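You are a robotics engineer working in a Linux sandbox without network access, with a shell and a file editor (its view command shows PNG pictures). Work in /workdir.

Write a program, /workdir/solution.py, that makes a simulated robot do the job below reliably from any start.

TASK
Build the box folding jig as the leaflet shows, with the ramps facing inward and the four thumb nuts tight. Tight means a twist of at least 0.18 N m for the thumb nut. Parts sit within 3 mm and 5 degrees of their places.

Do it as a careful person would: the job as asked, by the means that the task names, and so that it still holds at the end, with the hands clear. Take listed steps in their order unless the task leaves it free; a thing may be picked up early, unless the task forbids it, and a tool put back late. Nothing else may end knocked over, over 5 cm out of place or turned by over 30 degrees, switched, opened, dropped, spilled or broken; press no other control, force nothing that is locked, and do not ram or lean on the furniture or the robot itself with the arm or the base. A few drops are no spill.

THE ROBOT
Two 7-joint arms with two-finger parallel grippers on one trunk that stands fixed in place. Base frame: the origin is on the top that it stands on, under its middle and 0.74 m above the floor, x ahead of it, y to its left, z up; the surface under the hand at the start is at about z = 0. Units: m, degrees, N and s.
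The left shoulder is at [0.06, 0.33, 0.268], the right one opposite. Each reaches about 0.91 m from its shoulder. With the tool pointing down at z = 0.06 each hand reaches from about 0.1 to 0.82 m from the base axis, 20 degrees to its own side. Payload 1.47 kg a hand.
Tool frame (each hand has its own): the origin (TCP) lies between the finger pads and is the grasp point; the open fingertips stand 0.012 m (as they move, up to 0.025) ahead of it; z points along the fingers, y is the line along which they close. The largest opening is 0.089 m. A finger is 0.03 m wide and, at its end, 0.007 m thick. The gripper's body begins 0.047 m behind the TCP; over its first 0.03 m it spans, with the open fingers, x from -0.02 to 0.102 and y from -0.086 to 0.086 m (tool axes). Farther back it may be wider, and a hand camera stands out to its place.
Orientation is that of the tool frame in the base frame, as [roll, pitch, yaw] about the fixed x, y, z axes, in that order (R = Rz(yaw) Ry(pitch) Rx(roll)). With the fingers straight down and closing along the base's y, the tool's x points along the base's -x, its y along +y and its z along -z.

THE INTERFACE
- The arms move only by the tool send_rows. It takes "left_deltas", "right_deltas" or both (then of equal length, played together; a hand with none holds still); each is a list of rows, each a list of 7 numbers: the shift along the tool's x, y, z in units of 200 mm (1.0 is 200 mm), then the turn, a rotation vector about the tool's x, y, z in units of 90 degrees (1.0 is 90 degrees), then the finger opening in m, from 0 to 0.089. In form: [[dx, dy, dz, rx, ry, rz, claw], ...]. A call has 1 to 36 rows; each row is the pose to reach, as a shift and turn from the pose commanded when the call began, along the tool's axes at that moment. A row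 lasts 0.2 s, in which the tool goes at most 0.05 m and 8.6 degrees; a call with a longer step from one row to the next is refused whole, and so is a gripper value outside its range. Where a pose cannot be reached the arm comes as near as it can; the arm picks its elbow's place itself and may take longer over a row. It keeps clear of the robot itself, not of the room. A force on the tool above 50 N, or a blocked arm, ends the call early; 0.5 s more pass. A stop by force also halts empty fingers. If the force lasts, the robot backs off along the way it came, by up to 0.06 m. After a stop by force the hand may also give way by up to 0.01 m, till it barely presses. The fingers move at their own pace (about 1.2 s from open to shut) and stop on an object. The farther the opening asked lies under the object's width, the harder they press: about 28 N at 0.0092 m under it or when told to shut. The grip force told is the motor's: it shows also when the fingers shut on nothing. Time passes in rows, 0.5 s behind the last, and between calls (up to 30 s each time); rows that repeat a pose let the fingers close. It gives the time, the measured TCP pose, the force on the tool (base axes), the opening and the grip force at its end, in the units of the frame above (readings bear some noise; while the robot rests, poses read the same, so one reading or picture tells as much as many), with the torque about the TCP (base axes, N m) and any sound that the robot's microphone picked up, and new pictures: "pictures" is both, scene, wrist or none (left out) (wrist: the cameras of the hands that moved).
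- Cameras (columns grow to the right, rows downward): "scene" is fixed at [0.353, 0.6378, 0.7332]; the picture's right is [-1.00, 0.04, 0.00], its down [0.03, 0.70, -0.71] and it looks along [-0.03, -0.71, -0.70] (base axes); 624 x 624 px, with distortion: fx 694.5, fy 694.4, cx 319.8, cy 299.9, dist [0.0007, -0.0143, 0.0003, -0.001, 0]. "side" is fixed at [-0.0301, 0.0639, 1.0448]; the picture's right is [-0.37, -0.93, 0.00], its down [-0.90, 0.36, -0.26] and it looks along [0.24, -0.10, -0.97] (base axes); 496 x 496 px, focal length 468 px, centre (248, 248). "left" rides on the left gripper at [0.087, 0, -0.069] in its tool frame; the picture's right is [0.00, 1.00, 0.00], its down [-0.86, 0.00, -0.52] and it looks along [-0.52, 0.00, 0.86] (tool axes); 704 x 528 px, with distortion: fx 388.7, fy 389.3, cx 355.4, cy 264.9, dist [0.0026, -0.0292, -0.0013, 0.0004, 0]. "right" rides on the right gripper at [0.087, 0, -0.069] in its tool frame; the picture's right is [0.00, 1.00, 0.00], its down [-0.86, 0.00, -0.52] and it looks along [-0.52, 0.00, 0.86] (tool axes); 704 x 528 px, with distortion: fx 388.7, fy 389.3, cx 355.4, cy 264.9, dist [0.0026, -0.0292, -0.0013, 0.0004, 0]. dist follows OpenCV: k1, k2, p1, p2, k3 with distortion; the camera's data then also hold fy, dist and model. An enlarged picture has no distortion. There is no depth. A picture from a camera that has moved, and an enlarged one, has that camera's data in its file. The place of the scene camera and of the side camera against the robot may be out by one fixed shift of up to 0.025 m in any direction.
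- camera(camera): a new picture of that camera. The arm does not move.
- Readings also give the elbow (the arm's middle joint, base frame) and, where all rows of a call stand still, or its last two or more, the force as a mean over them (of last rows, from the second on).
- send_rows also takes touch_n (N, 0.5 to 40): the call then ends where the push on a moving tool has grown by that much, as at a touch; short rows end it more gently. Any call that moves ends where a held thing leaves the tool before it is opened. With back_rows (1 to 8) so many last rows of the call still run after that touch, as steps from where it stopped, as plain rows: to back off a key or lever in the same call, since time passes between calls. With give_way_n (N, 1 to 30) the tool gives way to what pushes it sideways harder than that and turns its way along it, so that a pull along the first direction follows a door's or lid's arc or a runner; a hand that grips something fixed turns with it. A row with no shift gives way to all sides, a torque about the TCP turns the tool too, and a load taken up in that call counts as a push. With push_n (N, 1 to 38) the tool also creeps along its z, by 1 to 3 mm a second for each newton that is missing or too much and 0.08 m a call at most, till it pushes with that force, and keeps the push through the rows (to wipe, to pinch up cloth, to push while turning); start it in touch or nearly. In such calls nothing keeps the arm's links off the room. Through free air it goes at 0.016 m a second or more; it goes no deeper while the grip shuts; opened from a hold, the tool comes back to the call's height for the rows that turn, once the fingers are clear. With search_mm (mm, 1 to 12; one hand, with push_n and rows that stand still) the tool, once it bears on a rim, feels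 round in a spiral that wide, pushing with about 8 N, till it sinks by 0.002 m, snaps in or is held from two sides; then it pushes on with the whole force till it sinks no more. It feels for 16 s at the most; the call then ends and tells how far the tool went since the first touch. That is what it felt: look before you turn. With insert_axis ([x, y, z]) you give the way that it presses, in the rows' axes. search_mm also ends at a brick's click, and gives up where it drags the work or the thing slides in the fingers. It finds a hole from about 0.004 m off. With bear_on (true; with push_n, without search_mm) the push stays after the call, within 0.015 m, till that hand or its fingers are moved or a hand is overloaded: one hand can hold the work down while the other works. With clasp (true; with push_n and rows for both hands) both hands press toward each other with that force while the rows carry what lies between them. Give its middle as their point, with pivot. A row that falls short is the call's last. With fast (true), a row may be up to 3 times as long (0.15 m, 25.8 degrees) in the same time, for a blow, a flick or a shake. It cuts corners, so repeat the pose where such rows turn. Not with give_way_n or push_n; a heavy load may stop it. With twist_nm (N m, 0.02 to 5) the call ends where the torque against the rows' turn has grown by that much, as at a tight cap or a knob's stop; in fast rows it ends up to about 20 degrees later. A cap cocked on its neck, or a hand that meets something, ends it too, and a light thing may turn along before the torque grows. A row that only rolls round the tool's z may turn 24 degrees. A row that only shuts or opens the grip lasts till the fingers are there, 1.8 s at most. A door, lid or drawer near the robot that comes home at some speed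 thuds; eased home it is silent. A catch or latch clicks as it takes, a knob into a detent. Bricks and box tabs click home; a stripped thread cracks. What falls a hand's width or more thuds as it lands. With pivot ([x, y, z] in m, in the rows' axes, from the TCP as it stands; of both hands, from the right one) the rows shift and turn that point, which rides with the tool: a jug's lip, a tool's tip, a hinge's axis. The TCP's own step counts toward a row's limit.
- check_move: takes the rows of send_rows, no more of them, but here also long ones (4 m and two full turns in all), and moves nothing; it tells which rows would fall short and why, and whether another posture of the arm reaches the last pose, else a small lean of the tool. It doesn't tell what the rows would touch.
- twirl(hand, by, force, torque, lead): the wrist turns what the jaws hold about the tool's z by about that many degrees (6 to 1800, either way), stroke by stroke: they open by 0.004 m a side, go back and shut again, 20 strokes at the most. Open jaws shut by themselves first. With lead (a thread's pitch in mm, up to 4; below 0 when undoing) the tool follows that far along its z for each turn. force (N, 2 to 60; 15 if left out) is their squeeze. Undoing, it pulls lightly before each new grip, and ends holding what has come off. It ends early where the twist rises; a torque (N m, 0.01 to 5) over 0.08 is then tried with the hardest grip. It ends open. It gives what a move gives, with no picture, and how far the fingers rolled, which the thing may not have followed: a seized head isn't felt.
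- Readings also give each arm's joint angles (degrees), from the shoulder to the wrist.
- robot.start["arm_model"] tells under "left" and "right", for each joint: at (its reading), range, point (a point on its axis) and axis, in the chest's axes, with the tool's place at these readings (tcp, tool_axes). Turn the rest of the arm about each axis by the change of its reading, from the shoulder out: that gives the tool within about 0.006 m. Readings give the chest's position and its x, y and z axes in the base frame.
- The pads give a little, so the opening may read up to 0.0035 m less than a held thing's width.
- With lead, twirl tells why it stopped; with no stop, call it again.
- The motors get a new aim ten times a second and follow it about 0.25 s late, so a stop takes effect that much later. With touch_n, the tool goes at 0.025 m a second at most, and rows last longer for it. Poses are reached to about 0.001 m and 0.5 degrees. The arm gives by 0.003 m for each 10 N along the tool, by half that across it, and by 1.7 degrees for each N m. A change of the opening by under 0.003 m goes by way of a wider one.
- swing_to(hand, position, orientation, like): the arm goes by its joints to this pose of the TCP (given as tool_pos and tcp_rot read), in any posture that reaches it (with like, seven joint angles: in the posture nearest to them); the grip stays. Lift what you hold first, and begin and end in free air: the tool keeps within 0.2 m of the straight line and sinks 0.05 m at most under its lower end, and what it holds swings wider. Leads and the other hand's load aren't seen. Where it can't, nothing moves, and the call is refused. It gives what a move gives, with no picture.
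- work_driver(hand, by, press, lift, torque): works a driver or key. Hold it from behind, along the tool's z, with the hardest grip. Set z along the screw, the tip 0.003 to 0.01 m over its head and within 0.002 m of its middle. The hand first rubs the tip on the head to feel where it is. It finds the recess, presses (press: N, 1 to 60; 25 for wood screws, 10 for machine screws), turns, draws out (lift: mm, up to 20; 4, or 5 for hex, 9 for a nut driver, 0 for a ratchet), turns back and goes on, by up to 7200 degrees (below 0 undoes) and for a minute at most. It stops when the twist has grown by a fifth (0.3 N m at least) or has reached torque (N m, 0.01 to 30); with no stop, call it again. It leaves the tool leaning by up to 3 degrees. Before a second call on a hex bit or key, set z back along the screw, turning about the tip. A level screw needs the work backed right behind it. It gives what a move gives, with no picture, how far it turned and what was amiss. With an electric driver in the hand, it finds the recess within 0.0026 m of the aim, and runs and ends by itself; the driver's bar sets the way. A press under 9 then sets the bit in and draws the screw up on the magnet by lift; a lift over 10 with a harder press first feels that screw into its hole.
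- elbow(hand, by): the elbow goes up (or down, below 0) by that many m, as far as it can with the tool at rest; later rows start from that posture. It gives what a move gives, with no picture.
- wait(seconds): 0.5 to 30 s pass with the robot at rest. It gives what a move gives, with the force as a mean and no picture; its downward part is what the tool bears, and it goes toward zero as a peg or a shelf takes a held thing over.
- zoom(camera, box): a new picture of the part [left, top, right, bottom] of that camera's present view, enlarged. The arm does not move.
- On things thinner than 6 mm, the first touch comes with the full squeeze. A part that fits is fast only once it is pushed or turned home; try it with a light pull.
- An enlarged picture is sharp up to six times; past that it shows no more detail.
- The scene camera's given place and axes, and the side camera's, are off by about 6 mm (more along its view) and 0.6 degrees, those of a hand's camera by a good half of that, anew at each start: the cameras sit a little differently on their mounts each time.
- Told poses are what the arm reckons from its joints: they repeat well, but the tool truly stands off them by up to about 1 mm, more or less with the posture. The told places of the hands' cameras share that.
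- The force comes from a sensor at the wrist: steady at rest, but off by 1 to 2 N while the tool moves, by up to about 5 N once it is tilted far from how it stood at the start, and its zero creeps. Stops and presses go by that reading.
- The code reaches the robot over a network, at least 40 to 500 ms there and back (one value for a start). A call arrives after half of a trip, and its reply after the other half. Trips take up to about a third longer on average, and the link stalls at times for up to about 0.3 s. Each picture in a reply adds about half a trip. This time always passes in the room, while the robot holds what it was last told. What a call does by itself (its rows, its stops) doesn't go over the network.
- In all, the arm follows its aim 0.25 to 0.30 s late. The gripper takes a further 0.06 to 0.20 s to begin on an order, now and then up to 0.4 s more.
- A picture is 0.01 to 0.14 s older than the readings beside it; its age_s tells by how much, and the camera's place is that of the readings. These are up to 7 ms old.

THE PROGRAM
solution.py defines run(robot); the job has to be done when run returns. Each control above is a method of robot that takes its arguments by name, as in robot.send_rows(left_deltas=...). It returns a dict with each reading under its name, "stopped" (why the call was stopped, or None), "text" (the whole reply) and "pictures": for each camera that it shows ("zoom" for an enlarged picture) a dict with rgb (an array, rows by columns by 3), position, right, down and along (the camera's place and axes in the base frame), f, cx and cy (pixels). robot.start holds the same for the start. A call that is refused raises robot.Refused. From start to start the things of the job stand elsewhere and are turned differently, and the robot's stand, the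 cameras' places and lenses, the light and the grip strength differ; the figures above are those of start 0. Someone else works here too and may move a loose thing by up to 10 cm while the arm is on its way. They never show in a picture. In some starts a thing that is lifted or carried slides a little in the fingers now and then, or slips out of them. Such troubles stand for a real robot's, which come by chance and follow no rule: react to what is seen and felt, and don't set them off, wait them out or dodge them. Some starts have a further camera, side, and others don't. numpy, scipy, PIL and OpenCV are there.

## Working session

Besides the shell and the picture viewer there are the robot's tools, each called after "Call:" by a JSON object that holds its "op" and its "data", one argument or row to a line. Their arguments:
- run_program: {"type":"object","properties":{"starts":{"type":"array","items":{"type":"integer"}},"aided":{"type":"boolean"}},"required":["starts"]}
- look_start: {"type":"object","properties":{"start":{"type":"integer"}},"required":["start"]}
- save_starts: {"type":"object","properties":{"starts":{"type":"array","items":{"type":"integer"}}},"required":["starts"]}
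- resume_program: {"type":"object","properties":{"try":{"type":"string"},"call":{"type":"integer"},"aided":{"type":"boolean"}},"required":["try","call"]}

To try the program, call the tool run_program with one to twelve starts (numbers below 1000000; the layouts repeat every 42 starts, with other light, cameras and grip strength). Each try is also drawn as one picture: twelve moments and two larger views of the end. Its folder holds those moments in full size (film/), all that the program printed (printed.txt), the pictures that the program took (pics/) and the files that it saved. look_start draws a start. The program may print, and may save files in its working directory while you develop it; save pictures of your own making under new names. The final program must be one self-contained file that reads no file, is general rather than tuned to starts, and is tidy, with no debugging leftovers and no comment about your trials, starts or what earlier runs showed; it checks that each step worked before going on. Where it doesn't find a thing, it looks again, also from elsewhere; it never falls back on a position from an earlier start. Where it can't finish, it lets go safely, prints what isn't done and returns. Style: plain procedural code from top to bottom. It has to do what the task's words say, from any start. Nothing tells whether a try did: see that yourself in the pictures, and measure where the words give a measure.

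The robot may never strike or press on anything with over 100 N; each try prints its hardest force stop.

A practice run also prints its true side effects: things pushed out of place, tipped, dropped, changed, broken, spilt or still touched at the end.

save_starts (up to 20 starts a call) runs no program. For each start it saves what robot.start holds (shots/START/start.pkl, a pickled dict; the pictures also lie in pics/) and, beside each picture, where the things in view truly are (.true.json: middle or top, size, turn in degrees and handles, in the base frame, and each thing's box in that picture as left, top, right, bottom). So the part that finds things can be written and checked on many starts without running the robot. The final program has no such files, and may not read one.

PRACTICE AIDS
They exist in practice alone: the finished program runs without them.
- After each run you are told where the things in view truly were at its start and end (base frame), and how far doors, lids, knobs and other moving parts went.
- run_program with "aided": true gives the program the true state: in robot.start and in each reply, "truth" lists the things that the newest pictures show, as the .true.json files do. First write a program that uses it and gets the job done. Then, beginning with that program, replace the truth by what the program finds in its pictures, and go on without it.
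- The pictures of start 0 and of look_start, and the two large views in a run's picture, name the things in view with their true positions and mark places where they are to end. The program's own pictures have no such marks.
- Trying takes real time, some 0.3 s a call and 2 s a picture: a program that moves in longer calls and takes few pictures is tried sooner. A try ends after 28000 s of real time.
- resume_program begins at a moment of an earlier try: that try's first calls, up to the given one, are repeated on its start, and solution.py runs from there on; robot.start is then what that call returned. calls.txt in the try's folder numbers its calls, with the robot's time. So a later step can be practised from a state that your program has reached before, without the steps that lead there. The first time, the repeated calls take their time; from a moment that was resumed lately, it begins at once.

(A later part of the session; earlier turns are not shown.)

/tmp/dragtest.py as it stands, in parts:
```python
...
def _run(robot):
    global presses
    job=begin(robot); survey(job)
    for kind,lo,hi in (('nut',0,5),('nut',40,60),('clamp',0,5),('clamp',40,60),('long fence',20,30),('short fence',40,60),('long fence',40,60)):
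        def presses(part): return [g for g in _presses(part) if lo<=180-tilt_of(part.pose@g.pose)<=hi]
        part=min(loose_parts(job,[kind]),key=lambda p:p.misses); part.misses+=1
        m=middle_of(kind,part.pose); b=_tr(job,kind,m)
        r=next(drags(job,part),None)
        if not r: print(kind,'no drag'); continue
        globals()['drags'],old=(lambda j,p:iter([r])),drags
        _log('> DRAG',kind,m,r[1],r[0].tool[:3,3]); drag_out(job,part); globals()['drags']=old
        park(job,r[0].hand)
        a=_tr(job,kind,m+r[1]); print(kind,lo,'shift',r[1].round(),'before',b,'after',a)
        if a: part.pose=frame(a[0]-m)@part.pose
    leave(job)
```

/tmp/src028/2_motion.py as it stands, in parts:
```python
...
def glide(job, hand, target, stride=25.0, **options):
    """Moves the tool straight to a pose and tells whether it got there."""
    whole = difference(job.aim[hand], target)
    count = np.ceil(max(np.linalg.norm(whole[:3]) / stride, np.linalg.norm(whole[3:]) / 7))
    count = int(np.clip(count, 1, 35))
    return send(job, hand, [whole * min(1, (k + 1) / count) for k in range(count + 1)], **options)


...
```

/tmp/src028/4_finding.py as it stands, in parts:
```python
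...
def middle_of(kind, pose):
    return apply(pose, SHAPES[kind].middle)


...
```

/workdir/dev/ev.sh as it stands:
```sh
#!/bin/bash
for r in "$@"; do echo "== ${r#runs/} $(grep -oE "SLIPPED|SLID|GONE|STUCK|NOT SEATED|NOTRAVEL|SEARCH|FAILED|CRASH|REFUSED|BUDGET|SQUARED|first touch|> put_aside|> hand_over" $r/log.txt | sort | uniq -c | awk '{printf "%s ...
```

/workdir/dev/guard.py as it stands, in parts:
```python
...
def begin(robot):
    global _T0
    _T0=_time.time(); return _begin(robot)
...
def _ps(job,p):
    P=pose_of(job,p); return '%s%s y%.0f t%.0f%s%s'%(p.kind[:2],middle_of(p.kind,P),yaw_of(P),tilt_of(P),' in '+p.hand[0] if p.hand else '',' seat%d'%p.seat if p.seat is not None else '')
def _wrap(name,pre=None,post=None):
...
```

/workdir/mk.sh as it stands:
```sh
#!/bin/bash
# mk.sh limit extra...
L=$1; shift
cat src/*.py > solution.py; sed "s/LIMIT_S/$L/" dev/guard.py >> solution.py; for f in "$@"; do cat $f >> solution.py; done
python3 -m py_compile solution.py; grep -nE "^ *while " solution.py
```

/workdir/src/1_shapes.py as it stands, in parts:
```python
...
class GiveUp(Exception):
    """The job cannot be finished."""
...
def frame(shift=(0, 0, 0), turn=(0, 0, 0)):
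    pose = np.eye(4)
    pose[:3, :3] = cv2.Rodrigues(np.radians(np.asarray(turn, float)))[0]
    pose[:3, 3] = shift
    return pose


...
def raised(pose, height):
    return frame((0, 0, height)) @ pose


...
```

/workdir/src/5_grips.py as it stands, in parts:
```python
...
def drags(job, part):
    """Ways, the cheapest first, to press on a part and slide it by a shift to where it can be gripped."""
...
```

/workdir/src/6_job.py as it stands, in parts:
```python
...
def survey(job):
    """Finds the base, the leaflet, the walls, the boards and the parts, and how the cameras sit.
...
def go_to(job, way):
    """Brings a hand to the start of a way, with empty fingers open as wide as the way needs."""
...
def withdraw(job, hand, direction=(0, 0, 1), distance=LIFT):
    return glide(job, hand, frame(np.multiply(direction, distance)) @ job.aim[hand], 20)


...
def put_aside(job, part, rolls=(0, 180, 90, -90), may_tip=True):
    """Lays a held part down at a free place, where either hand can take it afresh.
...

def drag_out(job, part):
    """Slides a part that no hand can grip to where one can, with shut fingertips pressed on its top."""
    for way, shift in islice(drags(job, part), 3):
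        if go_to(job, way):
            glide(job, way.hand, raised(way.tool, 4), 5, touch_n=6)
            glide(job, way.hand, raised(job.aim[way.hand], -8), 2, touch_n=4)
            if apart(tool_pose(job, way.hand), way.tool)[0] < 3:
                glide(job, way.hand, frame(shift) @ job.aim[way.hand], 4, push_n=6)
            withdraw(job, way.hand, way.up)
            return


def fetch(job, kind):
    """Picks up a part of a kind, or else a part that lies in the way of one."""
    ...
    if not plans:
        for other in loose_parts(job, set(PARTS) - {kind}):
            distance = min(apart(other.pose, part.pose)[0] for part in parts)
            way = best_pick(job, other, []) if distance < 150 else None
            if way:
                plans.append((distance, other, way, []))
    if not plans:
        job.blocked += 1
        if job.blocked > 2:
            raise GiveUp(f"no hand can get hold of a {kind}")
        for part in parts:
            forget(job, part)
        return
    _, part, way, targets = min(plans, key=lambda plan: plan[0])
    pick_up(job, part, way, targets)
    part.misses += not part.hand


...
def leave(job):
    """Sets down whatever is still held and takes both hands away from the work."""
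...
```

```bash
cd /workdir && for r in runs/029_start0 runs/029_start3; do awk '/DRAG/{p=1} p' $r/log.txt | grep -E "DRAG|send_" | cut -c1-230; done | head -70
```

```text
> DRAG nut [ 430.4 -345.8   15. ] [42.3 15.4  0. ] [ 430.4 -345.8   46.3]
#36 send_ r t=97.7 [285.3, -518.3, 369.0] [-180.0, 0.0, 67.2] F [-0.2, 0.1, 0.5] Tz 0.02 w 0.0   [102]
#38 send_ r t=103.3 [430.2, -346.3, 50.2] [180.0, -0.1, 60.1] F [-0.2, 0.0, 0.2] Tz 0.02 w 0.0   [105]
#39 send_ r t=104.8 [430.5, -346.3, 46.0] [180.0, -0.1, 60.1] F [-0.3, 0.1, 0.8] Tz 0.02 w 0.0  !["stopped in row 4 (right hand): the force on the tool changed by as much as was asked; the commanded pose now lies on the row's line
#40 send_ r t=108.2 [472.9, -330.3, 46.1] [180.0, 0.0, 60.1] F [-2.9, -1.1, 7.0] Tz 0.02 w 0.0   [110]
#41 send_ r t=109.9 [472.6, -330.5, 114.2] [180.0, -0.1, 60.1] F [-0.1, -0.1, 0.2] Tz 0.01 w 0.0   [111]
> DRAG nut [ 574.8 -354.8    7. ] [45.  0.  0.] [ 567.3 -361.6   41.6]
#46 send_ r t=148.4 [567.1, -361.5, 45.2] [-142.6, 23.3, -22.2] F [0.4, -0.6, 0.8] Tz 0.06 w 0.0   [169]
#47 send_ r t=150.4 [567.3, -361.7, 38.4] [-142.6, 23.3, -22.1] F [-0.1, 0.0, 2.8] Tz 0.06 w 0.0   [170]
#48 send_ r t=152.1 [564.4, -405.9, 92.0] [-142.7, 23.2, -22.2] F [0.5, -0.9, 1.1] Tz 0.06 w 0.0   [171]
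> DRAG clamp [ 357.2 -287.    14. ] [ 7.8 44.3  0. ] [ 347.9 -286.2   44.3]
#52 send_ l t=159.5 [347.9, -71.1, 189.6] [180.0, 0.0, 59.9] F [0.1, 0.0, 0.0] Tz 0.01 w 0.0   [178]
#54 send_ l t=165.1 [347.8, -286.2, 47.8] [-179.8, 0.2, 30.1] F [0.1, 0.0, -0.1] Tz 0.0 w 0.0   [181]
#55 send_ l t=167.2 [348.2, -286.9, 43.5] [-179.8, 0.2, 30.1] F [-0.2, 0.3, 0.4] Tz 0.01 w 0.0  !["stopped in row 5 (left hand): the force on the tool changed by as much as was asked; the commanded pose now lies on the row's line,
#56 send_ l t=170.5 [356.4, -245.4, 43.5] [179.7, 0.2, 30.0] F [-0.2, -1.6, 5.5] Tz -0.01 w 0.0   [186]
#57 send_ l t=172.3 [356.1, -243.0, 108.9] [-179.9, 0.2, 30.1] F [-0.1, 0.0, 0.2] Tz 0.0 w 0.0   [187]
> DRAG clamp [ 500.8 -486.3    6. ] [-45.  -77.9   0. ] [ 506.8 -493.9   39.6]
#63 send_ r t=187.3 [507.2, -493.5, 43.5] [-142.7, 23.2, 8.1] F [0.8, -0.3, 0.9] Tz 0.06 w 0.0   [200]
#64 send_ r t=189.3 [507.5, -494.0, 38.1] [-142.7, 23.2, 8.1] F [0.2, -0.6, 1.9] Tz 0.02 w 0.0  !["stopped in row 6 (right hand): the force on the tool changed by as much as was asked; the commanded pose now lies on the row's line
#65 send_ r t=194.8 [462.6, -568.0, 37.7] [-142.4, 22.8, 8.2] F [1.3, 1.8, 9.8] Tz 0.01 w 0.0   [207]
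#66 send_ r t=196.5 [479.0, -607.5, 88.0] [-142.7, 23.1, 8.1] F [0.6, -0.3, 1.3] Tz 0.04 w 0.0   [209]
> DRAG long fence [511.7 264.9  33.7] [-22.5  39.    0. ] [476.5 227.3  91.8]
#72 send_ l t=211.7 [476.4, 227.2, 95.5] [179.8, 25.0, -0.2] F [0.2, 0.1, 0.1] Tz 0.01 w 0.0   [222]
#73 send_ l t=213.6 [476.5, 227.1, 88.0] [179.8, 25.0, -0.2] F [-0.3, -0.2, 0.7] Tz 0.01 w 0.0   [224]
#74 send_ l t=215.4 [498.0, 227.7, 154.5] [179.8, 24.9, -0.2] F [0.2, 0.0, 0.2] Tz 0.0 w 0.0   [225]
> DRAG short fence [134.6 -29.1  22. ] [45.  0.  0.] [124.5 -38.4  71.6]
#80 send_ l t=232.1 [125.4, -38.5, 75.6] [-142.9, 23.2, 7.8] F [0.1, 0.3, -0.1] Tz 0.02 w 0.0   [238]
#81 send_ l t=233.9 [124.9, -38.5, 69.8] [-142.9, 23.2, 7.8] F [0.0, 0.4, 0.8] Tz 0.02 w 0.0  !["stopped in row 5 (left hand): the force on the tool changed by as much as was asked; the commanded pose now lies on the row's line, a
#82 send_ l t=237.2 [166.1, -37.3, 69.5] [-143.1, 23.2, 7.7] F [-2.7, -0.6, 12.1] Tz 0.06 w 0.0   [242]
#83 send_ l t=238.9 [186.8, -74.9, 119.1] [-143.0, 23.2, 7.8] F [0.0, 0.3, -0.1] Tz 0.02 w 0.0   [243]
> DRAG long fence [135.5 175.5  26. ] [ 34.5 -28.9   0. ] [139.1 167.8  79.6]
#90 send_ l t=256.1 [138.9, 168.4, 83.6] [-142.7, 23.4, 8.2] F [-0.3, 0.0, 0.4] Tz -0.02 w 0.0   [256]
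#91 send_ l t=258.0 [139.2, 168.2, 77.9] [-142.7, 23.4, 8.2] F [0.1, 0.4, 0.7] Tz 0.02 w 0.0  !["stopped in row 6 (left hand): the force on the tool changed by as much as was asked; the commanded pose now lies on the row's line, a
#92 send_ l t=261.3 [170.0, 144.0, 77.7] [-141.9, 23.5, 8.6] F [-3.8, 4.7, 19.3] Tz 0.01 w 0.0   [260]
#93 send_ l t=263.0 [190.3, 103.9, 128.5] [-142.7, 23.4, 8.2] F [0.3, 0.1, 0.1] Tz 0.03 w 0.0   [261]
> DRAG nut [ 239.5 -233.6   15. ] [15.6 88.6  0. ] [ 239.5 -233.6   46.3]
#38 send_ l t=112.2 [332.4, 10.1, 189.9] [-179.8, 0.1, 59.9] F [-0.1, 0.0, -0.2] Tz -0.01 w 0.0   [110]
#40 send_ l t=117.9 [239.2, -233.6, 50.1] [-179.8, 0.1, 59.9] F [-0.2, -0.1, 0.0] Tz 0.0 w 0.0   [113]
#41 send_ l t=119.6 [239.3, -233.8, 46.3] [-179.8, 0.1, 59.9] F [-0.1, 0.2, 0.5] Tz 0.01 w 0.0  !["stopped in row 5 (left hand): the force on the tool changed by as much as was asked; the commanded pose now lies on the row's line,
#42 send_ l t=125.2 [255.3, -148.1, 46.4] [179.9, 0.4, 59.8] F [-0.9, -2.8, 5.7] Tz -0.01 w 0.0   [121]
#43 send_ l t=127.0 [254.8, -145.5, 111.9] [-179.8, 0.1, 59.9] F [-0.2, -0.2, 0.0] Tz 0.0 w 0.0   [123]
> DRAG nut [ 311.8 -389.5    7. ] [22.5 39.   0. ] [ 313.9 -399.4   41.6]
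#48 send_ r t=151.2 [284.7, -518.8, 368.8] [-179.8, -0.2, -150.5] F [-0.3, 0.3, -0.1] Tz -0.01 w 0.0   [149]
#50 send_ r t=157.3 [314.0, -399.6, 45.8] [142.9, -23.4, -142.2] F [-0.1, 0.1, -0.2] Tz -0.01 w 0.0   [152]
#51 send_ r t=159.2 [313.8, -399.6, 38.6] [142.8, -23.4, -142.1] F [-0.1, -0.2, 0.7] Tz 0.0 w 0.0  !["stopped in row 5 (right hand): the force on the tool changed by as much as was asked; the commanded pose now lies on the row's l
#52 send_ r t=162.5 [333.4, -361.4, 38.0] [142.8, -23.6, -142.1] F [-2.2, -3.9, 9.7] Tz 0.03 w 0.0   [155]
#53 send_ r t=164.4 [370.2, -383.8, 90.0] [142.9, -23.4, -142.2] F [-0.1, 0.1, -0.2] Tz -0.02 w 0.0   [157]
> DRAG clamp [ 444.8 -224.6   14. ] [-45.   0.   0.] [ 452.9 -219.9   44.3]
#58 send_ r t=177.1 [453.3, -220.2, 48.5] [179.9, -0.2, -90.1] F [-0.1, 0.1, 0.3] Tz -0.02 w 0.0   [167]
#59 send_ r t=178.8 [453.3, -219.6, 44.6] [179.9, -0.2, -90.1] F [-0.5, 0.2, 0.9] Tz -0.01 w 0.0  !["stopped in row 4 (right hand): the force on the tool changed by as much as was asked; the commanded pose now lies on the row's li
#60 send_ r t=182.2 [410.8, -219.8, 44.7] [-179.8, 0.0, -90.3] F [1.5, 0.1, 5.2] Tz -0.01 w 0.0   [171]
#61 send_ r t=183.9 [407.8, -219.8, 111.1] [179.9, -0.2, -90.1] F [-0.4, 0.2, 0.0] Tz -0.02 w 0.0   [173]
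> DRAG clamp [ 312.8 -194.2   14. ] [ 45.  -77.9   0. ] [ 315.5 -193.4   47.6]
#66 send_ r t=195.8 [314.8, -193.5, 52.1] [142.7, -23.1, -111.9] F [-0.2, 0.1, 0.4] Tz 0.01 w 0.0   [183]
#67 send_ r t=197.7 [315.6, -193.2, 46.6] [142.7, -23.1, -111.9] F [-0.2, 0.1, 1.4] Tz 0.03 w 0.0  !["stopped in row 6 (right hand): the force on the tool changed by as much as was asked; the commanded pose now lies on the row's l
#68 send_ r t=203.4 [358.8, -270.5, 46.3] [142.6, -22.8, -111.9] F [0.2, 1.2, 8.9] Tz -0.02 w 0.0   [190]
#69 send_ r t=205.2 [401.7, -274.8, 96.9] [142.7, -23.1, -111.9] F [-0.1, 0.1, 0.1] Tz 0.01 w 0.0   [192]
> DRAG long fence [596.4 358.1  26. ] [22.5 39.   0. ] [600.4 351.1  80.3]
#76 send_ l t=221.6 [599.6, 351.4, 84.0] [-179.8, 25.1, 60.0] F [-0.4, 0.0, 0.0] Tz 0.03 w 0.0   [206]
#77 send_ l t=223.4 [600.5, 350.8, 80.2] [-179.8, 25.1, 60.0] F [-0.8, 0.1, 0.7] Tz 0.03 w 0.0  !["stopped in row 5 (left hand): the force on the tool changed by as much as was asked; the commanded pose now lies on the row's line,
#78 send_ l t=226.8 [623.6, 386.3, 79.9] [179.8, 25.0, 59.7] F [-1.3, -1.8, 9.6] Tz 0.04 w 0.0   [211]
#79 send_ l t=228.6 [632.4, 405.3, 140.7] [-179.9, 25.1, 60.0] F [-0.4, 0.0, -0.2] Tz 0.03 w 0.0   [213]
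> DRAG short fence [238.1 279.4  30. ] [-15.6 -88.6   0. ] [243.6 291.7  79.8]
#85 send_ l t=242.7 [243.4, 292.4, 84.0] [179.8, 45.0, 59.7] F [-0.3, 0.0, -0.1] Tz 0.04 w 0.0   [224]
#86 send_ l t=244.4 [244.5, 292.0, 79.6] [179.8, 45.0, 59.7] F [0.0, 0.3, 0.6] Tz 0.05 w 0.0  !["stopped in row 5 (left hand): the force on the tool changed by as much as was asked; the commanded pose now lies on the row's line, a
#87 send_ l t=250.0 [220.6, 189.8, 64.0] [179.8, 45.0, 59.7] F [-0.1, -0.1, 0.0] Tz 0.01 w 0.0   [230]
#88 send_ l t=251.8 [238.8, 222.4, 123.7] [179.7, 45.0, 59.7] F [-0.4, -0.1, 0.0] Tz 0.05 w 0.0   [231]
> DRAG long fence [333.4 265.   34. ] [15.6 88.6  0. ] [342.5 255.   87.6]
#93 send_ l t=264.9 [342.2, 255.1, 91.7] [-142.7, 23.4, 38.2] F [-0.3, 0.1, -0.1] Tz -0.01 w 0.0   [242]
#94 send_ l t=266.7 [342.7, 255.0, 86.2] [-142.7, 23.4, 38.2] F [-0.4, 0.1, 0.8] Tz -0.02 w 0.0  !["stopped in row 5 (left hand): the force on the tool changed by as much as was asked; the commanded pose now lies on the row's line
```

```bash
cd /workdir && python3 - <<'E'
import sys; sys.path.insert(0,'dev'); from ed import *
fn('drag_out','''def drag_out(job, part):
    """Slides a part that no hand can grip to where one can, with shut fingertips pressed on its top."""
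    for way, shift in islice(drags(job, part), 3):
        if go_to(job, way):
            if (glide(job, way.hand, raised(way.tool, 4), 5, touch_n=6)
                    and not glide(job, way.hand, raised(way.tool, -7), 2, touch_n=4)):
                glide(job, way.hand, raised(job.aim[way.hand], -2))
                glide(job, way.hand, frame(shift) @ job.aim[way.hand], 4, touch_n=14)
            withdraw(job, way.hand, way.up)
            return
''')
sub('''        if job.blocked > 2:
            raise GiveUp(f"no hand can get hold of a {kind}")
''','''        if job.blocked > 6:
            raise GiveUp(f"no hand can get hold of a {kind}")
        if job.blocked > 1:
            drag_out(job, parts[job.blocked % len(parts)])
''')
E
./mk.sh 1500 /tmp/dragtest.py
```

```text
(no output)
```

Call:
{"op": "run_program", "data": {
  "starts": [0,3],
  "aided": true
}}

```text
start 0: the program ran to its end; ended at 269 s after 103 calls; force stops 0; side effects: none; picture: runs/030_start0/film.png
truly, at the start (base frame, m): jig base middle [0.348, -0.07, 0.036], turned -90.0 degrees; long fence middle [0.511, 0.264, 0.034], turned -137.0 degrees; short fence middle [0.135, -0.031, 0.022], turned 88.0 degrees; long fence middle [0.135, 0.174, 0.026], turned -74.0 degrees; short fence middle [0.358, 0.134, 0.03], turned -173.0 degrees; corner clamp middle [0.501, -0.486, 0.006], turned -32.0 degrees; corner clamp middle [0.357, -0.288, 0.014], turned 130.0 degrees; corner clamp middle [0.164, -0.29, 0.006], turned 60.0 degrees; corner clamp middle [0.288, -0.515, 0.006], turned 42.0 degrees; thumb nut middle [0.43, -0.346, 0.015], turned -4.0 degrees; thumb nut middle [0.667, -0.326, 0.007], turned -111.0 degrees; thumb nut middle [0.097, -0.211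, 0.007], turned 123.0 degrees; thumb nut middle [0.574, -0.355, 0.007], turned 44.0 degrees; jig leaflet middle [0.628, -0.046, 0.133], turned -91.0 degrees; clamp board middle [0.368, -0.325, 0.004], turned -90.0 degrees; fence board middle [0.368, 0.185, 0.004], turned -90.0 degrees
truly, at the end (base frame, m): jig base middle [0.348, -0.07, 0.036], turned -90.0 degrees; long fence middle [0.491, 0.304, 0.032], turned -134.0 degrees; short fence middle [0.179, -0.032, 0.022], turned 84.0 degrees; long fence middle [0.17, 0.144, 0.026], turned -74.0 degrees; short fence middle [0.358, 0.134, 0.03], turned -173.0 degrees; corner clamp middle [0.457, -0.564, 0.006], turned -32.0 degrees; corner clamp middle [0.367, -0.244, 0.014], turned 130.0 degrees; corner clamp middle [0.164, -0.29, 0.006], turned 60.0 degrees; corner clamp middle [0.288, -0.515, 0.006], turned 42.0 degrees; thumb nut middle [0.449, -0.339, 0.015], turned -4.0 degrees; thumb nut middle [0.667, -0.326, 0.007], turned -111.0 degrees; thumb nut middle [0.097, -0.211, 0.007], turned 123.0 degrees; thumb nut middle [0.631, -0.435, 0.007], turned 44.0 degrees; clamp board middle [0.37, -0.324, 0.004], turned -90.0 degrees
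nut 0 shift [42. 15.  0.] before (array([ 430., -346.,   15.]), {'yaw': -4.0, 'tilt': 0}) after (array([ 449., -339.,   15.]), {'yaw': -4.0, 'tilt': 0})
nut 40 shift [45.  0.  0.] before (array([ 574., -355.,    7.]), {'yaw': 44.0, 'tilt': 0}) after (array([ 667., -326.,    7.]), {'yaw': -111.0, 'tilt': 0})
clamp 0 shift [ 8. 44.  0.] before (array([ 359., -287.,   14.]), {'yaw': 130.0, 'tilt': 0}) after (array([ 367., -244.,   14.]), {'yaw': 130.0, 'tilt': 0})
clamp 40 shift [-45. -78.   0.] before (array([ 501., -486.,    6.]), {'yaw': -32.0, 'tilt': 0}) after (array([ 457., -564.,    6.]), {'yaw': -32.0, 'tilt': 0})
long fence 20 shift [-22.  39.   0.] before (array([511., 264.,  34.]), {'yaw': -137.0, 'tilt': 7}) after (array([491., 304.,  32.]), {'yaw': -134.0, 'tilt': 5})
short fence 40 shift [45.  0.  0.] before (array([135., -31.,  22.]), {'yaw': 88.0, 'tilt': 0}) after (array([179., -32.,  22.]), {'yaw': 84.0, 'tilt': 0})
long fence 40 shift [ 34. -29.   0.] before (array([135., 174.,  26.]), {'yaw': -74.0, 'tilt': 0}) after (array([170., 144.,  26.]), {'yaw': -74.0, 'tilt': 0})

start 3: the program ran to its end; ended at 275 s after 105 calls; force stops 0; side effects: none; picture: runs/030_start3/film.png
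truly, at the start (base frame, m): jig base middle [0.33, 0.007, 0.036], turned -6.0 degrees; long fence middle [0.595, 0.357, 0.026], turned -126.0 degrees; short fence middle [0.4, 0.264, 0.03], turned -90.0 degrees; long fence middle [0.332, 0.265, 0.034], turned -90.0 degrees; short fence middle [0.237, 0.279, 0.03], turned -19.0 degrees; corner clamp middle [0.311, -0.194, 0.014], turned 71.0 degrees; corner clamp middle [0.674, -0.245, 0.006], turned 140.0 degrees; corner clamp middle [0.443, -0.224, 0.014], turned -15.0 degrees; corner clamp middle [0.389, -0.373, 0.006], turned 157.0 degrees; thumb nut middle [0.585, -0.251, 0.007], turned 70.0 degrees; thumb nut middle [0.311, -0.389, 0.007], turned 179.0 degrees; thumb nut middle [0.256, -0.371, 0.007], turned 41.0 degrees; thumb nut middle [0.238, -0.233, 0.015], turned 165.0 degrees; clamp board middle [0.368, -0.225, 0.004], turned -90.0 degrees; jig leaflet middle [0.634, 0.039, 0.133], turned -90.0 degrees; fence board middle [0.366, 0.265, 0.004], turned -90.0 degrees
truly, at the end (base frame, m): jig base middle [0.33, 0.007, 0.036], turned -6.0 degrees; long fence middle [0.618, 0.396, 0.026], turned -126.0 degrees; short fence middle [0.4, 0.264, 0.03], turned -90.0 degrees; long fence middle [0.349, 0.346, 0.034], turned -90.0 degrees; short fence middle [0.219, 0.192, 0.029], turned -20.0 degrees; corner clamp middle [0.357, -0.271, 0.014], turned 71.0 degrees; corner clamp middle [0.674, -0.245, 0.006], turned 140.0 degrees; corner clamp middle [0.399, -0.224, 0.014], turned -15.0 degrees; corner clamp middle [0.389, -0.373, 0.006], turned 157.0 degrees; thumb nut middle [0.585, -0.251, 0.007], turned 70.0 degrees; thumb nut middle [0.319, -0.346, 0.007], turned 179.0 degrees; thumb nut middle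 [0.256, -0.371, 0.007], turned 41.0 degrees; thumb nut middle [0.253, -0.146, 0.015], turned 165.0 degrees; yellow t-shirt middle [0.3, -0.693, 0.011], its own corners (two of the hem, then the upper outer ends) [[0.328, -0.803, 0.013], [0.253, -0.802, 0.007], [0.234, -0.723, 0.009], [0.364, -0.722, 0.011]], the middle of its top edge [0.305, -0.804, 0.009], 28% lying open; red t-shirt middle [0.09, -0.693, 0.011], its own corners (two of the hem, then the upper outer ends) [[0.118, -0.803, 0.013], [0.043, -0.802, 0.007], [0.024, -0.723, 0.009], [0.154, -0.722, 0.011]], the middle of its top edge [0.095, -0.805, 0.009], 29% lying open
nut 0 shift [16. 89.  0.] before (array([ 238., -233.,   15.]), {'yaw': 165.0, 'tilt': 0}) after (array([ 253., -146.,   15.]), {'yaw': 165.0, 'tilt': 0})
nut 40 shift [ 8. 44.  0.] before (array([ 311., -389.,    7.]), {'yaw': 179.0, 'tilt': 0}) after (array([ 319., -346.,    7.]), {'yaw': 179.0, 'tilt': 0})
clamp 0 shift [-45.   0.   0.] before (array([ 443., -224.,   14.]), {'yaw': -15.0, 'tilt': 0}) after (array([ 399., -224.,   14.]), {'yaw': -15.0, 'tilt': 0})
clamp 40 shift [ 45. -78.   0.] before (array([ 311., -194.,   14.]), {'yaw': 71.0, 'tilt': 0}) after (array([ 357., -271.,   14.]), {'yaw': 71.0, 'tilt': 0})
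long fence 20 shift [23. 39.  0.] before (array([595., 357.,  26.]), {'yaw': -126.0, 'tilt': 0}) after (array([618., 396.,  26.]), {'yaw': -126.0, 'tilt': 0})
short fence 40 shift [-16. -89.   0.] before (array([237., 279.,  30.]), {'yaw': -19.0, 'tilt': 0}) after (array([219., 192.,  29.]), {'yaw': -20.0, 'tilt': 8})
long fence 40 shift [16. 89.  0.] before (array([332., 265.,  34.]), {'yaw': -90.0, 'tilt': 0}) after (array([349., 346.,  34.]), {'yaw': -90.0, 'tilt': 0})
```

```bash
cd /workdir && awk '/DRAG/{p=1} p' runs/030_start0/log.txt | grep -E "DRAG|send_" | cut -c1-170 | head -16; grep -h "send_" runs/030_start*/log.txt | grep -oE "F \[[^]]*\]" | tr -d 'F[],' | awk '{f=sqrt($1^2+$2^2+$3^2); if(f>8) printf "%.0f ",f}'
```

```text
> DRAG nut [ 430.4 -345.6   15. ] [42.3 15.4  0. ] [ 430.4 -345.6   46.3]
#36 send_ r t=95.4 [284.5, -518.6, 369.0] [179.8, 0.1, 67.2] F [-0.2, -0.2, 0.5] Tz 0.01 w 0.0   [97]
#38 send_ r t=101.0 [430.3, -345.9, 50.0] [-179.8, -0.1, 60.0] F [-0.2, -0.3, 0.5] Tz 0.01 w 0.0   [101]
#39 send_ r t=102.7 [430.9, -345.8, 46.1] [-179.8, -0.1, 60.0] F [-0.3, -0.2, 0.4] Tz 0.02 w 0.0  !["stopped in row 5 (right hand): the force on the tool changed by as mu
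#40 send_ r t=103.8 [430.7, -345.8, 46.0] [-179.9, 0.0, 60.0] F [-2.4, 0.3, 5.5] Tz 0.01 w 0.0   [103]
#41 send_ r t=106.2 [455.6, -336.7, 46.1] [-179.8, -0.1, 60.1] F [-1.2, 0.9, 3.8] Tz 0.02 w 0.0  !["stopped in row 9 (right hand): the force on the tool changed by as muc
#42 send_ r t=108.0 [454.1, -336.5, 114.0] [-179.9, -0.1, 60.0] F [-0.1, -0.2, 0.3] Tz 0.01 w 0.0   [107]
> DRAG nut [ 574.7 -354.7    7. ] [45.  0.  0.] [ 567.2 -361.5   41.6]
#47 send_ r t=146.6 [567.1, -361.5, 45.0] [-142.6, 23.3, -21.8] F [0.4, -0.8, 1.0] Tz 0.05 w 0.0   [165]
#48 send_ r t=148.7 [567.2, -361.5, 34.4] [-142.5, 23.3, -21.8] F [0.2, -0.5, 0.6] Tz 0.03 w 0.0   [166]
#49 send_ r t=150.4 [563.9, -405.5, 89.3] [-142.9, 23.4, -22.1] F [0.1, -0.7, 0.9] Tz 0.02 w 0.0   [167]
> DRAG clamp [ 357.2 -287.    14. ] [ 7.8 44.3  0. ] [ 347.9 -286.2   44.3]
#53 send_ l t=157.3 [347.9, -71.2, 189.8] [-179.9, 0.0, 59.9] F [-0.3, 0.4, -0.1] Tz 0.0 w 0.0   [175]
#55 send_ l t=162.9 [347.8, -285.8, 47.6] [179.9, -0.1, 30.2] F [-0.2, -0.4, 0.0] Tz 0.0 w 0.0   [180]
#56 send_ l t=164.8 [348.0, -286.0, 43.4] [179.9, -0.1, 30.2] F [-0.1, 0.1, 0.9] Tz 0.0 w 0.0  !["stopped in row 6 (left hand): the force on the tool changed by as much a
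#57 send_ l t=165.9 [348.4, -286.4, 43.4] [179.8, -0.1, 30.2] F [-0.1, 0.9, 2.7] Tz -0.01 w 0.0   [184]
8 
```

```bash
cd /workdir && cat >> dev/guard.py <<'E'
_wrap('drag_out',lambda job,p:'DRAG '+_ps(job,p))
E
sed -i 's/SQUARED|/SQUARED|DRAG|/' dev/ev.sh
cat > /tmp/dragtest.py <<'E'

_bp=best_pick; _lp=loose_parts
def _run(robot):
    global best_pick, loose_parts
    job=begin(robot); survey(job)
    for kind in ('clamp','nut'):
        d=lambda p:min(np.linalg.norm(middle_of(p.kind,p.pose)[:2]-(60,y)) for y in(-330,330))
        first=min(_lp(job,[kind]),key=d); m=middle_of(kind,first.pose); job.blocked=0
        def loose_parts(job,kinds): return [p for p in _lp(job,kinds) if p.kind==kind and np.linalg.norm(middle_of(kind,p.pose)-m)<105]
        def best_pick(job,p,t): return _bp(job,p,t) if np.linalg.norm(middle_of(p.kind,p.pose)-m)>15 else None
        for _ in range(10):
            fetch(job,kind)
            held=[p for p in job.parts if p.hand]
            if held: print('got',kind,job.blocked); put_aside(job,held[0]); break
    leave(job)
E
./mk.sh 1500 /tmp/dragtest.py
```

```text
(no output)
```

Call:
{"op": "run_program", "data": {
  "starts": [0,17],
  "aided": true
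}}

```text
start 0: the program ran to its end; ended at 275 s after 115 calls; force stops 0; side effects: none; picture: runs/031_start0/film.png
truly, at the start (base frame, m): jig base middle [0.348, -0.07, 0.036], turned -90.0 degrees; long fence middle [0.511, 0.264, 0.034], turned -137.0 degrees; short fence middle [0.135, -0.031, 0.022], turned 88.0 degrees; long fence middle [0.135, 0.174, 0.026], turned -74.0 degrees; short fence middle [0.358, 0.134, 0.03], turned -173.0 degrees; corner clamp middle [0.501, -0.486, 0.006], turned -32.0 degrees; corner clamp middle [0.357, -0.288, 0.014], turned 130.0 degrees; corner clamp middle [0.164, -0.29, 0.006], turned 60.0 degrees; corner clamp middle [0.288, -0.515, 0.006], turned 42.0 degrees; thumb nut middle [0.43, -0.346, 0.015], turned -4.0 degrees; thumb nut middle [0.667, -0.326, 0.007], turned -111.0 degrees; thumb nut middle [0.097, -0.211, 0.007], turned 123.0 degrees; thumb nut middle [0.574, -0.355, 0.007], turned 44.0 degrees; jig leaflet middle [0.628, -0.046, 0.133], turned -91.0 degrees; clamp board middle [0.368, -0.325, 0.004], turned -90.0 degrees; fence board middle [0.368, 0.185, 0.004], turned -90.0 degrees
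truly, at the end (base frame, m): jig base middle [0.348, -0.07, 0.036], turned -90.0 degrees; long fence middle [0.511, 0.264, 0.034], turned -137.0 degrees; short fence middle [0.135, -0.031, 0.022], turned 88.0 degrees; long fence middle [0.135, 0.174, 0.026], turned -74.0 degrees; short fence middle [0.358, 0.134, 0.03], turned -173.0 degrees; corner clamp middle [0.501, -0.486, 0.006], turned -32.0 degrees; corner clamp middle [0.357, -0.288, 0.014], turned 130.0 degrees; corner clamp middle [0.348, -0.069, 0.035], turned 91.0 degrees; corner clamp middle [0.288, -0.515, 0.006], turned 42.0 degrees; thumb nut middle [0.43, -0.346, 0.015], turned -4.0 degrees; thumb nut middle [0.667, -0.326, 0.007], turned -111.0 degrees; thumb nut middle [0.319, -0.003, 0.036], turned 152.0 degrees; thumb nut middle [0.574, -0.355, 0.007], turned 44.0 degrees; clamp board middle [0.368, -0.325, 0.004], turned -90.0 degrees
got clamp 2
got nut 2

start 17: the program ran to its end; ended at 203 s after 83 calls; force stops 0; side effects: none; picture: runs/031_start17/film.png
truly, at the start (base frame, m): jig base middle [0.298, -0.22, 0.036], turned -90.0 degrees; long fence middle [0.416, 0.042, 0.034], turned -92.0 degrees; short fence middle [0.348, 0.045, 0.03], turned -92.0 degrees; long fence middle [0.28, 0.047, 0.034], turned -92.0 degrees; short fence middle [0.166, 0.045, 0.029], turned 8.0 degrees; corner clamp middle [0.458, -0.576, 0.014], turned -8.0 degrees; corner clamp middle [0.221, -0.465, 0.014], turned -13.0 degrees; corner clamp middle [0.084, -0.492, 0.006], turned -124.0 degrees; corner clamp middle [0.102, -0.606, 0.006], turned -176.0 degrees; thumb nut middle [0.247, -0.401, 0.015], turned -79.0 degrees; thumb nut middle [0.545, -0.477, 0.007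], turned -83.0 degrees; thumb nut middle [0.38, -0.598, 0.007], turned 96.0 degrees; thumb nut middle [0.192, -0.379, 0.012], turned 4.0 degrees; jig leaflet middle [0.573, -0.21, 0.133], turned -92.0 degrees; red t-shirt middle [0.04, -0.943, 0.011], its own corners (two of the hem, then the upper outer ends) [[0.068, -1.053, 0.013], [-0.007, -1.052, 0.007], [-0.026, -0.973, 0.009], [0.104, -0.972, 0.011]], the middle of its top edge [0.045, -1.055, 0.009], 29% lying open; fence board middle [0.314, 0.046, 0.004], turned -92.0 degrees
truly, at the end (base frame, m): jig base middle [0.298, -0.22, 0.036], turned -90.0 degrees; long fence middle [0.416, 0.042, 0.034], turned -92.0 degrees; short fence middle [0.348, 0.045, 0.03], turned -92.0 degrees; long fence middle [0.28, 0.047, 0.034], turned -92.0 degrees; short fence middle [0.166, 0.045, 0.029], turned 8.0 degrees; corner clamp middle [0.458, -0.576, 0.014], turned -8.0 degrees; corner clamp middle [0.221, -0.465, 0.014], turned -13.0 degrees; corner clamp middle [0.319, -0.199, 0.035], turned -45.0 degrees; corner clamp middle [0.102, -0.606, 0.006], turned -176.0 degrees; thumb nut middle [0.321, 0.199, 0.007], turned 52.0 degrees; thumb nut middle [0.545, -0.477, 0.007], turned -83.0 degrees; thumb nut middle [0.38, -0.598, 0.007], turned 96.0 degrees; thumb nut middle [0.192, -0.379, 0.012], turned 4.0 degrees; clamp board middle [0.318, -0.475, 0.004], turned -90.0 degrees
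got clamp 2
got nut 0
```

```bash
cd /workdir && for r in runs/031_start0 runs/031_start17; do grep -E "^>|look_again|REFUSED|NOTRAVEL|survey" $r/log.txt | cut -c1-200; echo; done
```

```text
  < survey base [348.5 -69.1   0. ] 89.9 [array([ 1.5,  2.4, -6.1,  0. , -0.4,  0. ]), array([ 2.1, -2.3, -2.6, -0.2,  0.3, -0.6])]sh[134.6 -29.   22. ] y88 t0 q0.82; sh[358.1 134.9  30. ] y-172 t0 q0
> search SEARCH ('clamp', 3)
> drag_out DRAG cl[ 164.  -289.9    6. ] y59 t0
> search SEARCH ('clamp', 3)
> pick_up cl[ 171.8 -246.8    6. ] y59 t0 right cost 10.3 grip 0.0
  < look_again cl[ 172.  -246.9    6. ] y59 t0
> put_aside cl[ 172.5 -246.8   76.1] y59 t0 in r
#72 REFUSED swing_to [450.6 -49.7 225.2] [ 71. -16. -28. 147.  75.  -2. -64.] it found no way there; nothing moved
> search SEARCH ('nut', 3)
> drag_out DRAG nu[  97.8 -210.7    7. ] y0 t0
> search SEARCH ('nut', 3)
> pick_up nu[ 165.7 -154.     7. ] y0 t0 left cost 1.4 grip 0.0
  < look_again nu[ 165.9 -153.6    7. ] y-0 t0
> put_aside nu[ 166.2 -153.5   76.9] y-75 t0 in l

  < survey base [ 299.3 -219.8    0. ] 90.0 [array([-2.7, -0.7, -0.2,  0.2,  0.2, -0.1]), array([ 1.2,  1.1, -9.1,  0.1,  0. ,  0. ])]sh[167.2  46.1  28.7] y8 t7 q0.76; sh[349.3  45.   30. ] y-92 t0 q
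> search SEARCH ('clamp', 3)
> drag_out DRAG cl[  84.4 -492.2    6. ] y-124 t0
> search SEARCH ('clamp', 3)
> pick_up cl[  39.8 -570.2    6. ] y-124 t0 right cost 2.2 grip 0.0
  < look_again cl[  39.7 -570.1    6. ] y-124 t0
> put_aside cl[  39.8 -569.8   76.6] y-124 t0 in r
> pick_up nu[ 247.9 -400.8   15. ] y0 t0 right cost 8.0 grip 0.0
  < look_again nu[ 248.1 -401.    15. ] y-0 t0
> put_aside nu[ 248.2 -400.6   85.5] y-75 t0 in r
```

```bash
cd /workdir && python3 - <<'E'
import glob,re,numpy as np
for r in sorted(glob.glob('runs/02[78]_*')):
    L=open(r+'/log.txt').read().split('\n')
    i=[k for k,l in enumerate(L) if l.startswith("> inspect ['nut")]
    if not i: continue
    out={}
    for l in L[i[-1]:]:
        m=re.match(r'  < locate (\w\w) seat q([-\d.]+) \[(.*)\]',l)
        if m: out.setdefault(m[1],[]).append([float(m[2])]+[float(x) for x in m[3].split()])
    o={k:np.array(v) for k,v in out.items()}
    print(r[5:],'nut q %.2f z %.1f..%.1f'%(o['nu'][:,0].min(),o['nu'][:,3].min(),o['nu'][:,3].max()),'cl q %.2f yaw %.1f'%(o['cl'][:,0].min(),abs(o['cl'][:,6]).max()),' '.join('%s q %.2f d %.1f a %.1f'%(k,o[k][:,0].min(),np.linalg.norm(o[k][:,1:4],axis=1).max(),np.linalg.norm(o[k][:,4:],axis=1).max()) for k in('lo','sh','cl') if k in o))
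E
awk 'length>120{print FILENAME": "FNR": "length}' src/*.py; python3 -m pyflakes --version 2>&1 | head -1
```

```text
027_start127 nut q 0.65 z -0.6..2.3 cl q 0.49 yaw 1.0 lo q 0.69 d 1.6 a 0.8 sh q 0.60 d 0.7 a 1.0 cl q 0.49 d 1.3 a 2.9
027_start47 nut q 0.75 z -0.3..1.0 cl q 0.51 yaw 1.1 lo q 0.67 d 1.0 a 0.4 sh q 0.73 d 1.4 a 0.4 cl q 0.51 d 1.2 a 1.2
027_start53 nut q 0.75 z -0.0..1.3 cl q 0.56 yaw 0.6 lo q 0.72 d 1.4 a 0.4 sh q 0.71 d 0.7 a 0.5 cl q 0.56 d 1.2 a 0.9
027_start60 nut q 0.69 z -0.1..0.5 cl q 0.49 yaw 0.8 lo q 0.70 d 0.9 a 0.2 sh q 0.65 d 0.8 a 0.7 cl q 0.49 d 1.2 a 1.4
027_start66 nut q 0.77 z 0.2..1.2 cl q 0.51 yaw 0.9 lo q 0.70 d 1.7 a 0.6 sh q 0.68 d 0.9 a 0.6 cl q 0.51 d 1.3 a 1.2
027_start68 nut q 0.77 z -0.0..0.4 cl q 0.54 yaw 0.8 lo q 0.71 d 0.6 a 0.3 sh q 0.68 d 1.0 a 0.7 cl q 0.54 d 0.8 a 0.8
027_start70 nut q 0.78 z -0.4..0.7 cl q 0.55 yaw 0.9 lo q 0.75 d 0.9 a 0.4 sh q 0.71 d 1.0 a 0.6 cl q 0.55 d 1.0 a 1.1
027_start78 nut q 0.74 z 0.2..1.2 cl q 0.51 yaw 0.8 lo q 0.73 d 0.7 a 0.6 sh q 0.65 d 0.7 a 0.6 cl q 0.51 d 1.4 a 1.6
027_start81 nut q 0.77 z 0.1..1.1 cl q 0.52 yaw 0.4 lo q 0.71 d 0.8 a 0.5 sh q 0.71 d 0.8 a 0.8 cl q 0.52 d 1.0 a 0.8
027_start93 nut q 0.60 z 0.0..1.1 cl q 0.53 yaw 0.7 lo q 0.67 d 2.1 a 0.9 sh q 0.67 d 0.6 a 0.7 cl q 0.53 d 1.4 a 1.3
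028_start101 nut q 0.70 z -0.5..1.7 cl q 0.54 yaw 1.8 lo q 0.65 d 1.2 a 0.4 sh q 0.67 d 0.8 a 0.7 cl q 0.54 d 1.3 a 1.8
028_start49 nut q 0.73 z -0.3..0.6 cl q 0.52 yaw 0.4 lo q 0.72 d 1.0 a 0.2 sh q 0.69 d 0.7 a 0.5 cl q 0.52 d 1.3 a 1.1
028_start50 nut q 0.77 z -0.1..0.5 cl q 0.52 yaw 1.2 lo q 0.71 d 0.5 a 0.5 sh q 0.70 d 0.8 a 0.7 cl q 0.52 d 1.2 a 1.2
028_start54 nut q 0.72 z -0.5..0.9 cl q 0.51 yaw 0.8 lo q 0.70 d 0.8 a 0.3 sh q 0.70 d 0.7 a 0.4 cl q 0.51 d 1.4 a 1.0
028_start57 nut q 0.75 z -0.1..0.6 cl q 0.50 yaw 0.4 lo q 0.74 d 0.8 a 0.5 sh q 0.72 d 0.8 a 0.5 cl q 0.50 d 1.1 a 1.1
028_start62 nut q 0.75 z -0.6..1.3 cl q 0.57 yaw 0.5 lo q 0.74 d 0.9 a 0.7 sh q 0.70 d 1.4 a 0.8 cl q 0.57 d 1.4 a 0.8
028_start63 nut q 0.70 z -1.0..1.2 cl q 0.51 yaw 0.8 lo q 0.66 d 1.0 a 1.0 sh q 0.69 d 0.6 a 1.0 cl q 0.51 d 1.2 a 1.3
028_start69 nut q 0.50 z -1.1..1.2 cl q 0.32 yaw 3.0 lo q 0.71 d 2.2 a 3.6 sh q 0.64 d 1.5 a 1.0 cl q 0.32 d 2.3 a 3.0
028_start75 nut q 0.78 z -0.4..1.5 cl q 0.55 yaw 0.8 lo q 0.72 d 0.7 a 0.4 sh q 0.71 d 1.4 a 0.6 cl q 0.55 d 1.4 a 0.9
028_start80 nut q 0.74 z -0.0..0.6 cl q 0.51 yaw 1.2 lo q 0.71 d 0.9 a 0.5 sh q 0.68 d 0.7 a 0.6 cl q 0.51 d 1.2 a 1.2
028_start82 nut q 0.72 z -0.5..0.8 cl q 0.49 yaw 1.3 lo q 0.68 d 1.5 a 0.4 sh q 0.65 d 2.5 a 3.8 cl q 0.49 d 1.1 a 1.3
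028_start83 nut q 0.74 z -0.1..0.7 cl q 0.50 yaw 1.9 lo q 0.72 d 0.5 a 0.3 sh q 0.69 d 1.3 a 0.8 cl q 0.50 d 1.2 a 1.9
src/2_motion.py: 13: 122
src/2_motion.py: 243: 121
src/3_seeing.py: 111: 122
src/4_finding.py: 79: 123
src/4_finding.py: 190: 122
src/5_grips.py: 76: 128
src/5_grips.py: 127: 123
src/5_grips.py: 132: 122
src/6_job.py: 449: 122
src/6_job.py: 461: 122
src/6_job.py: 477: 121
python3.13: No module named pyflakes
```

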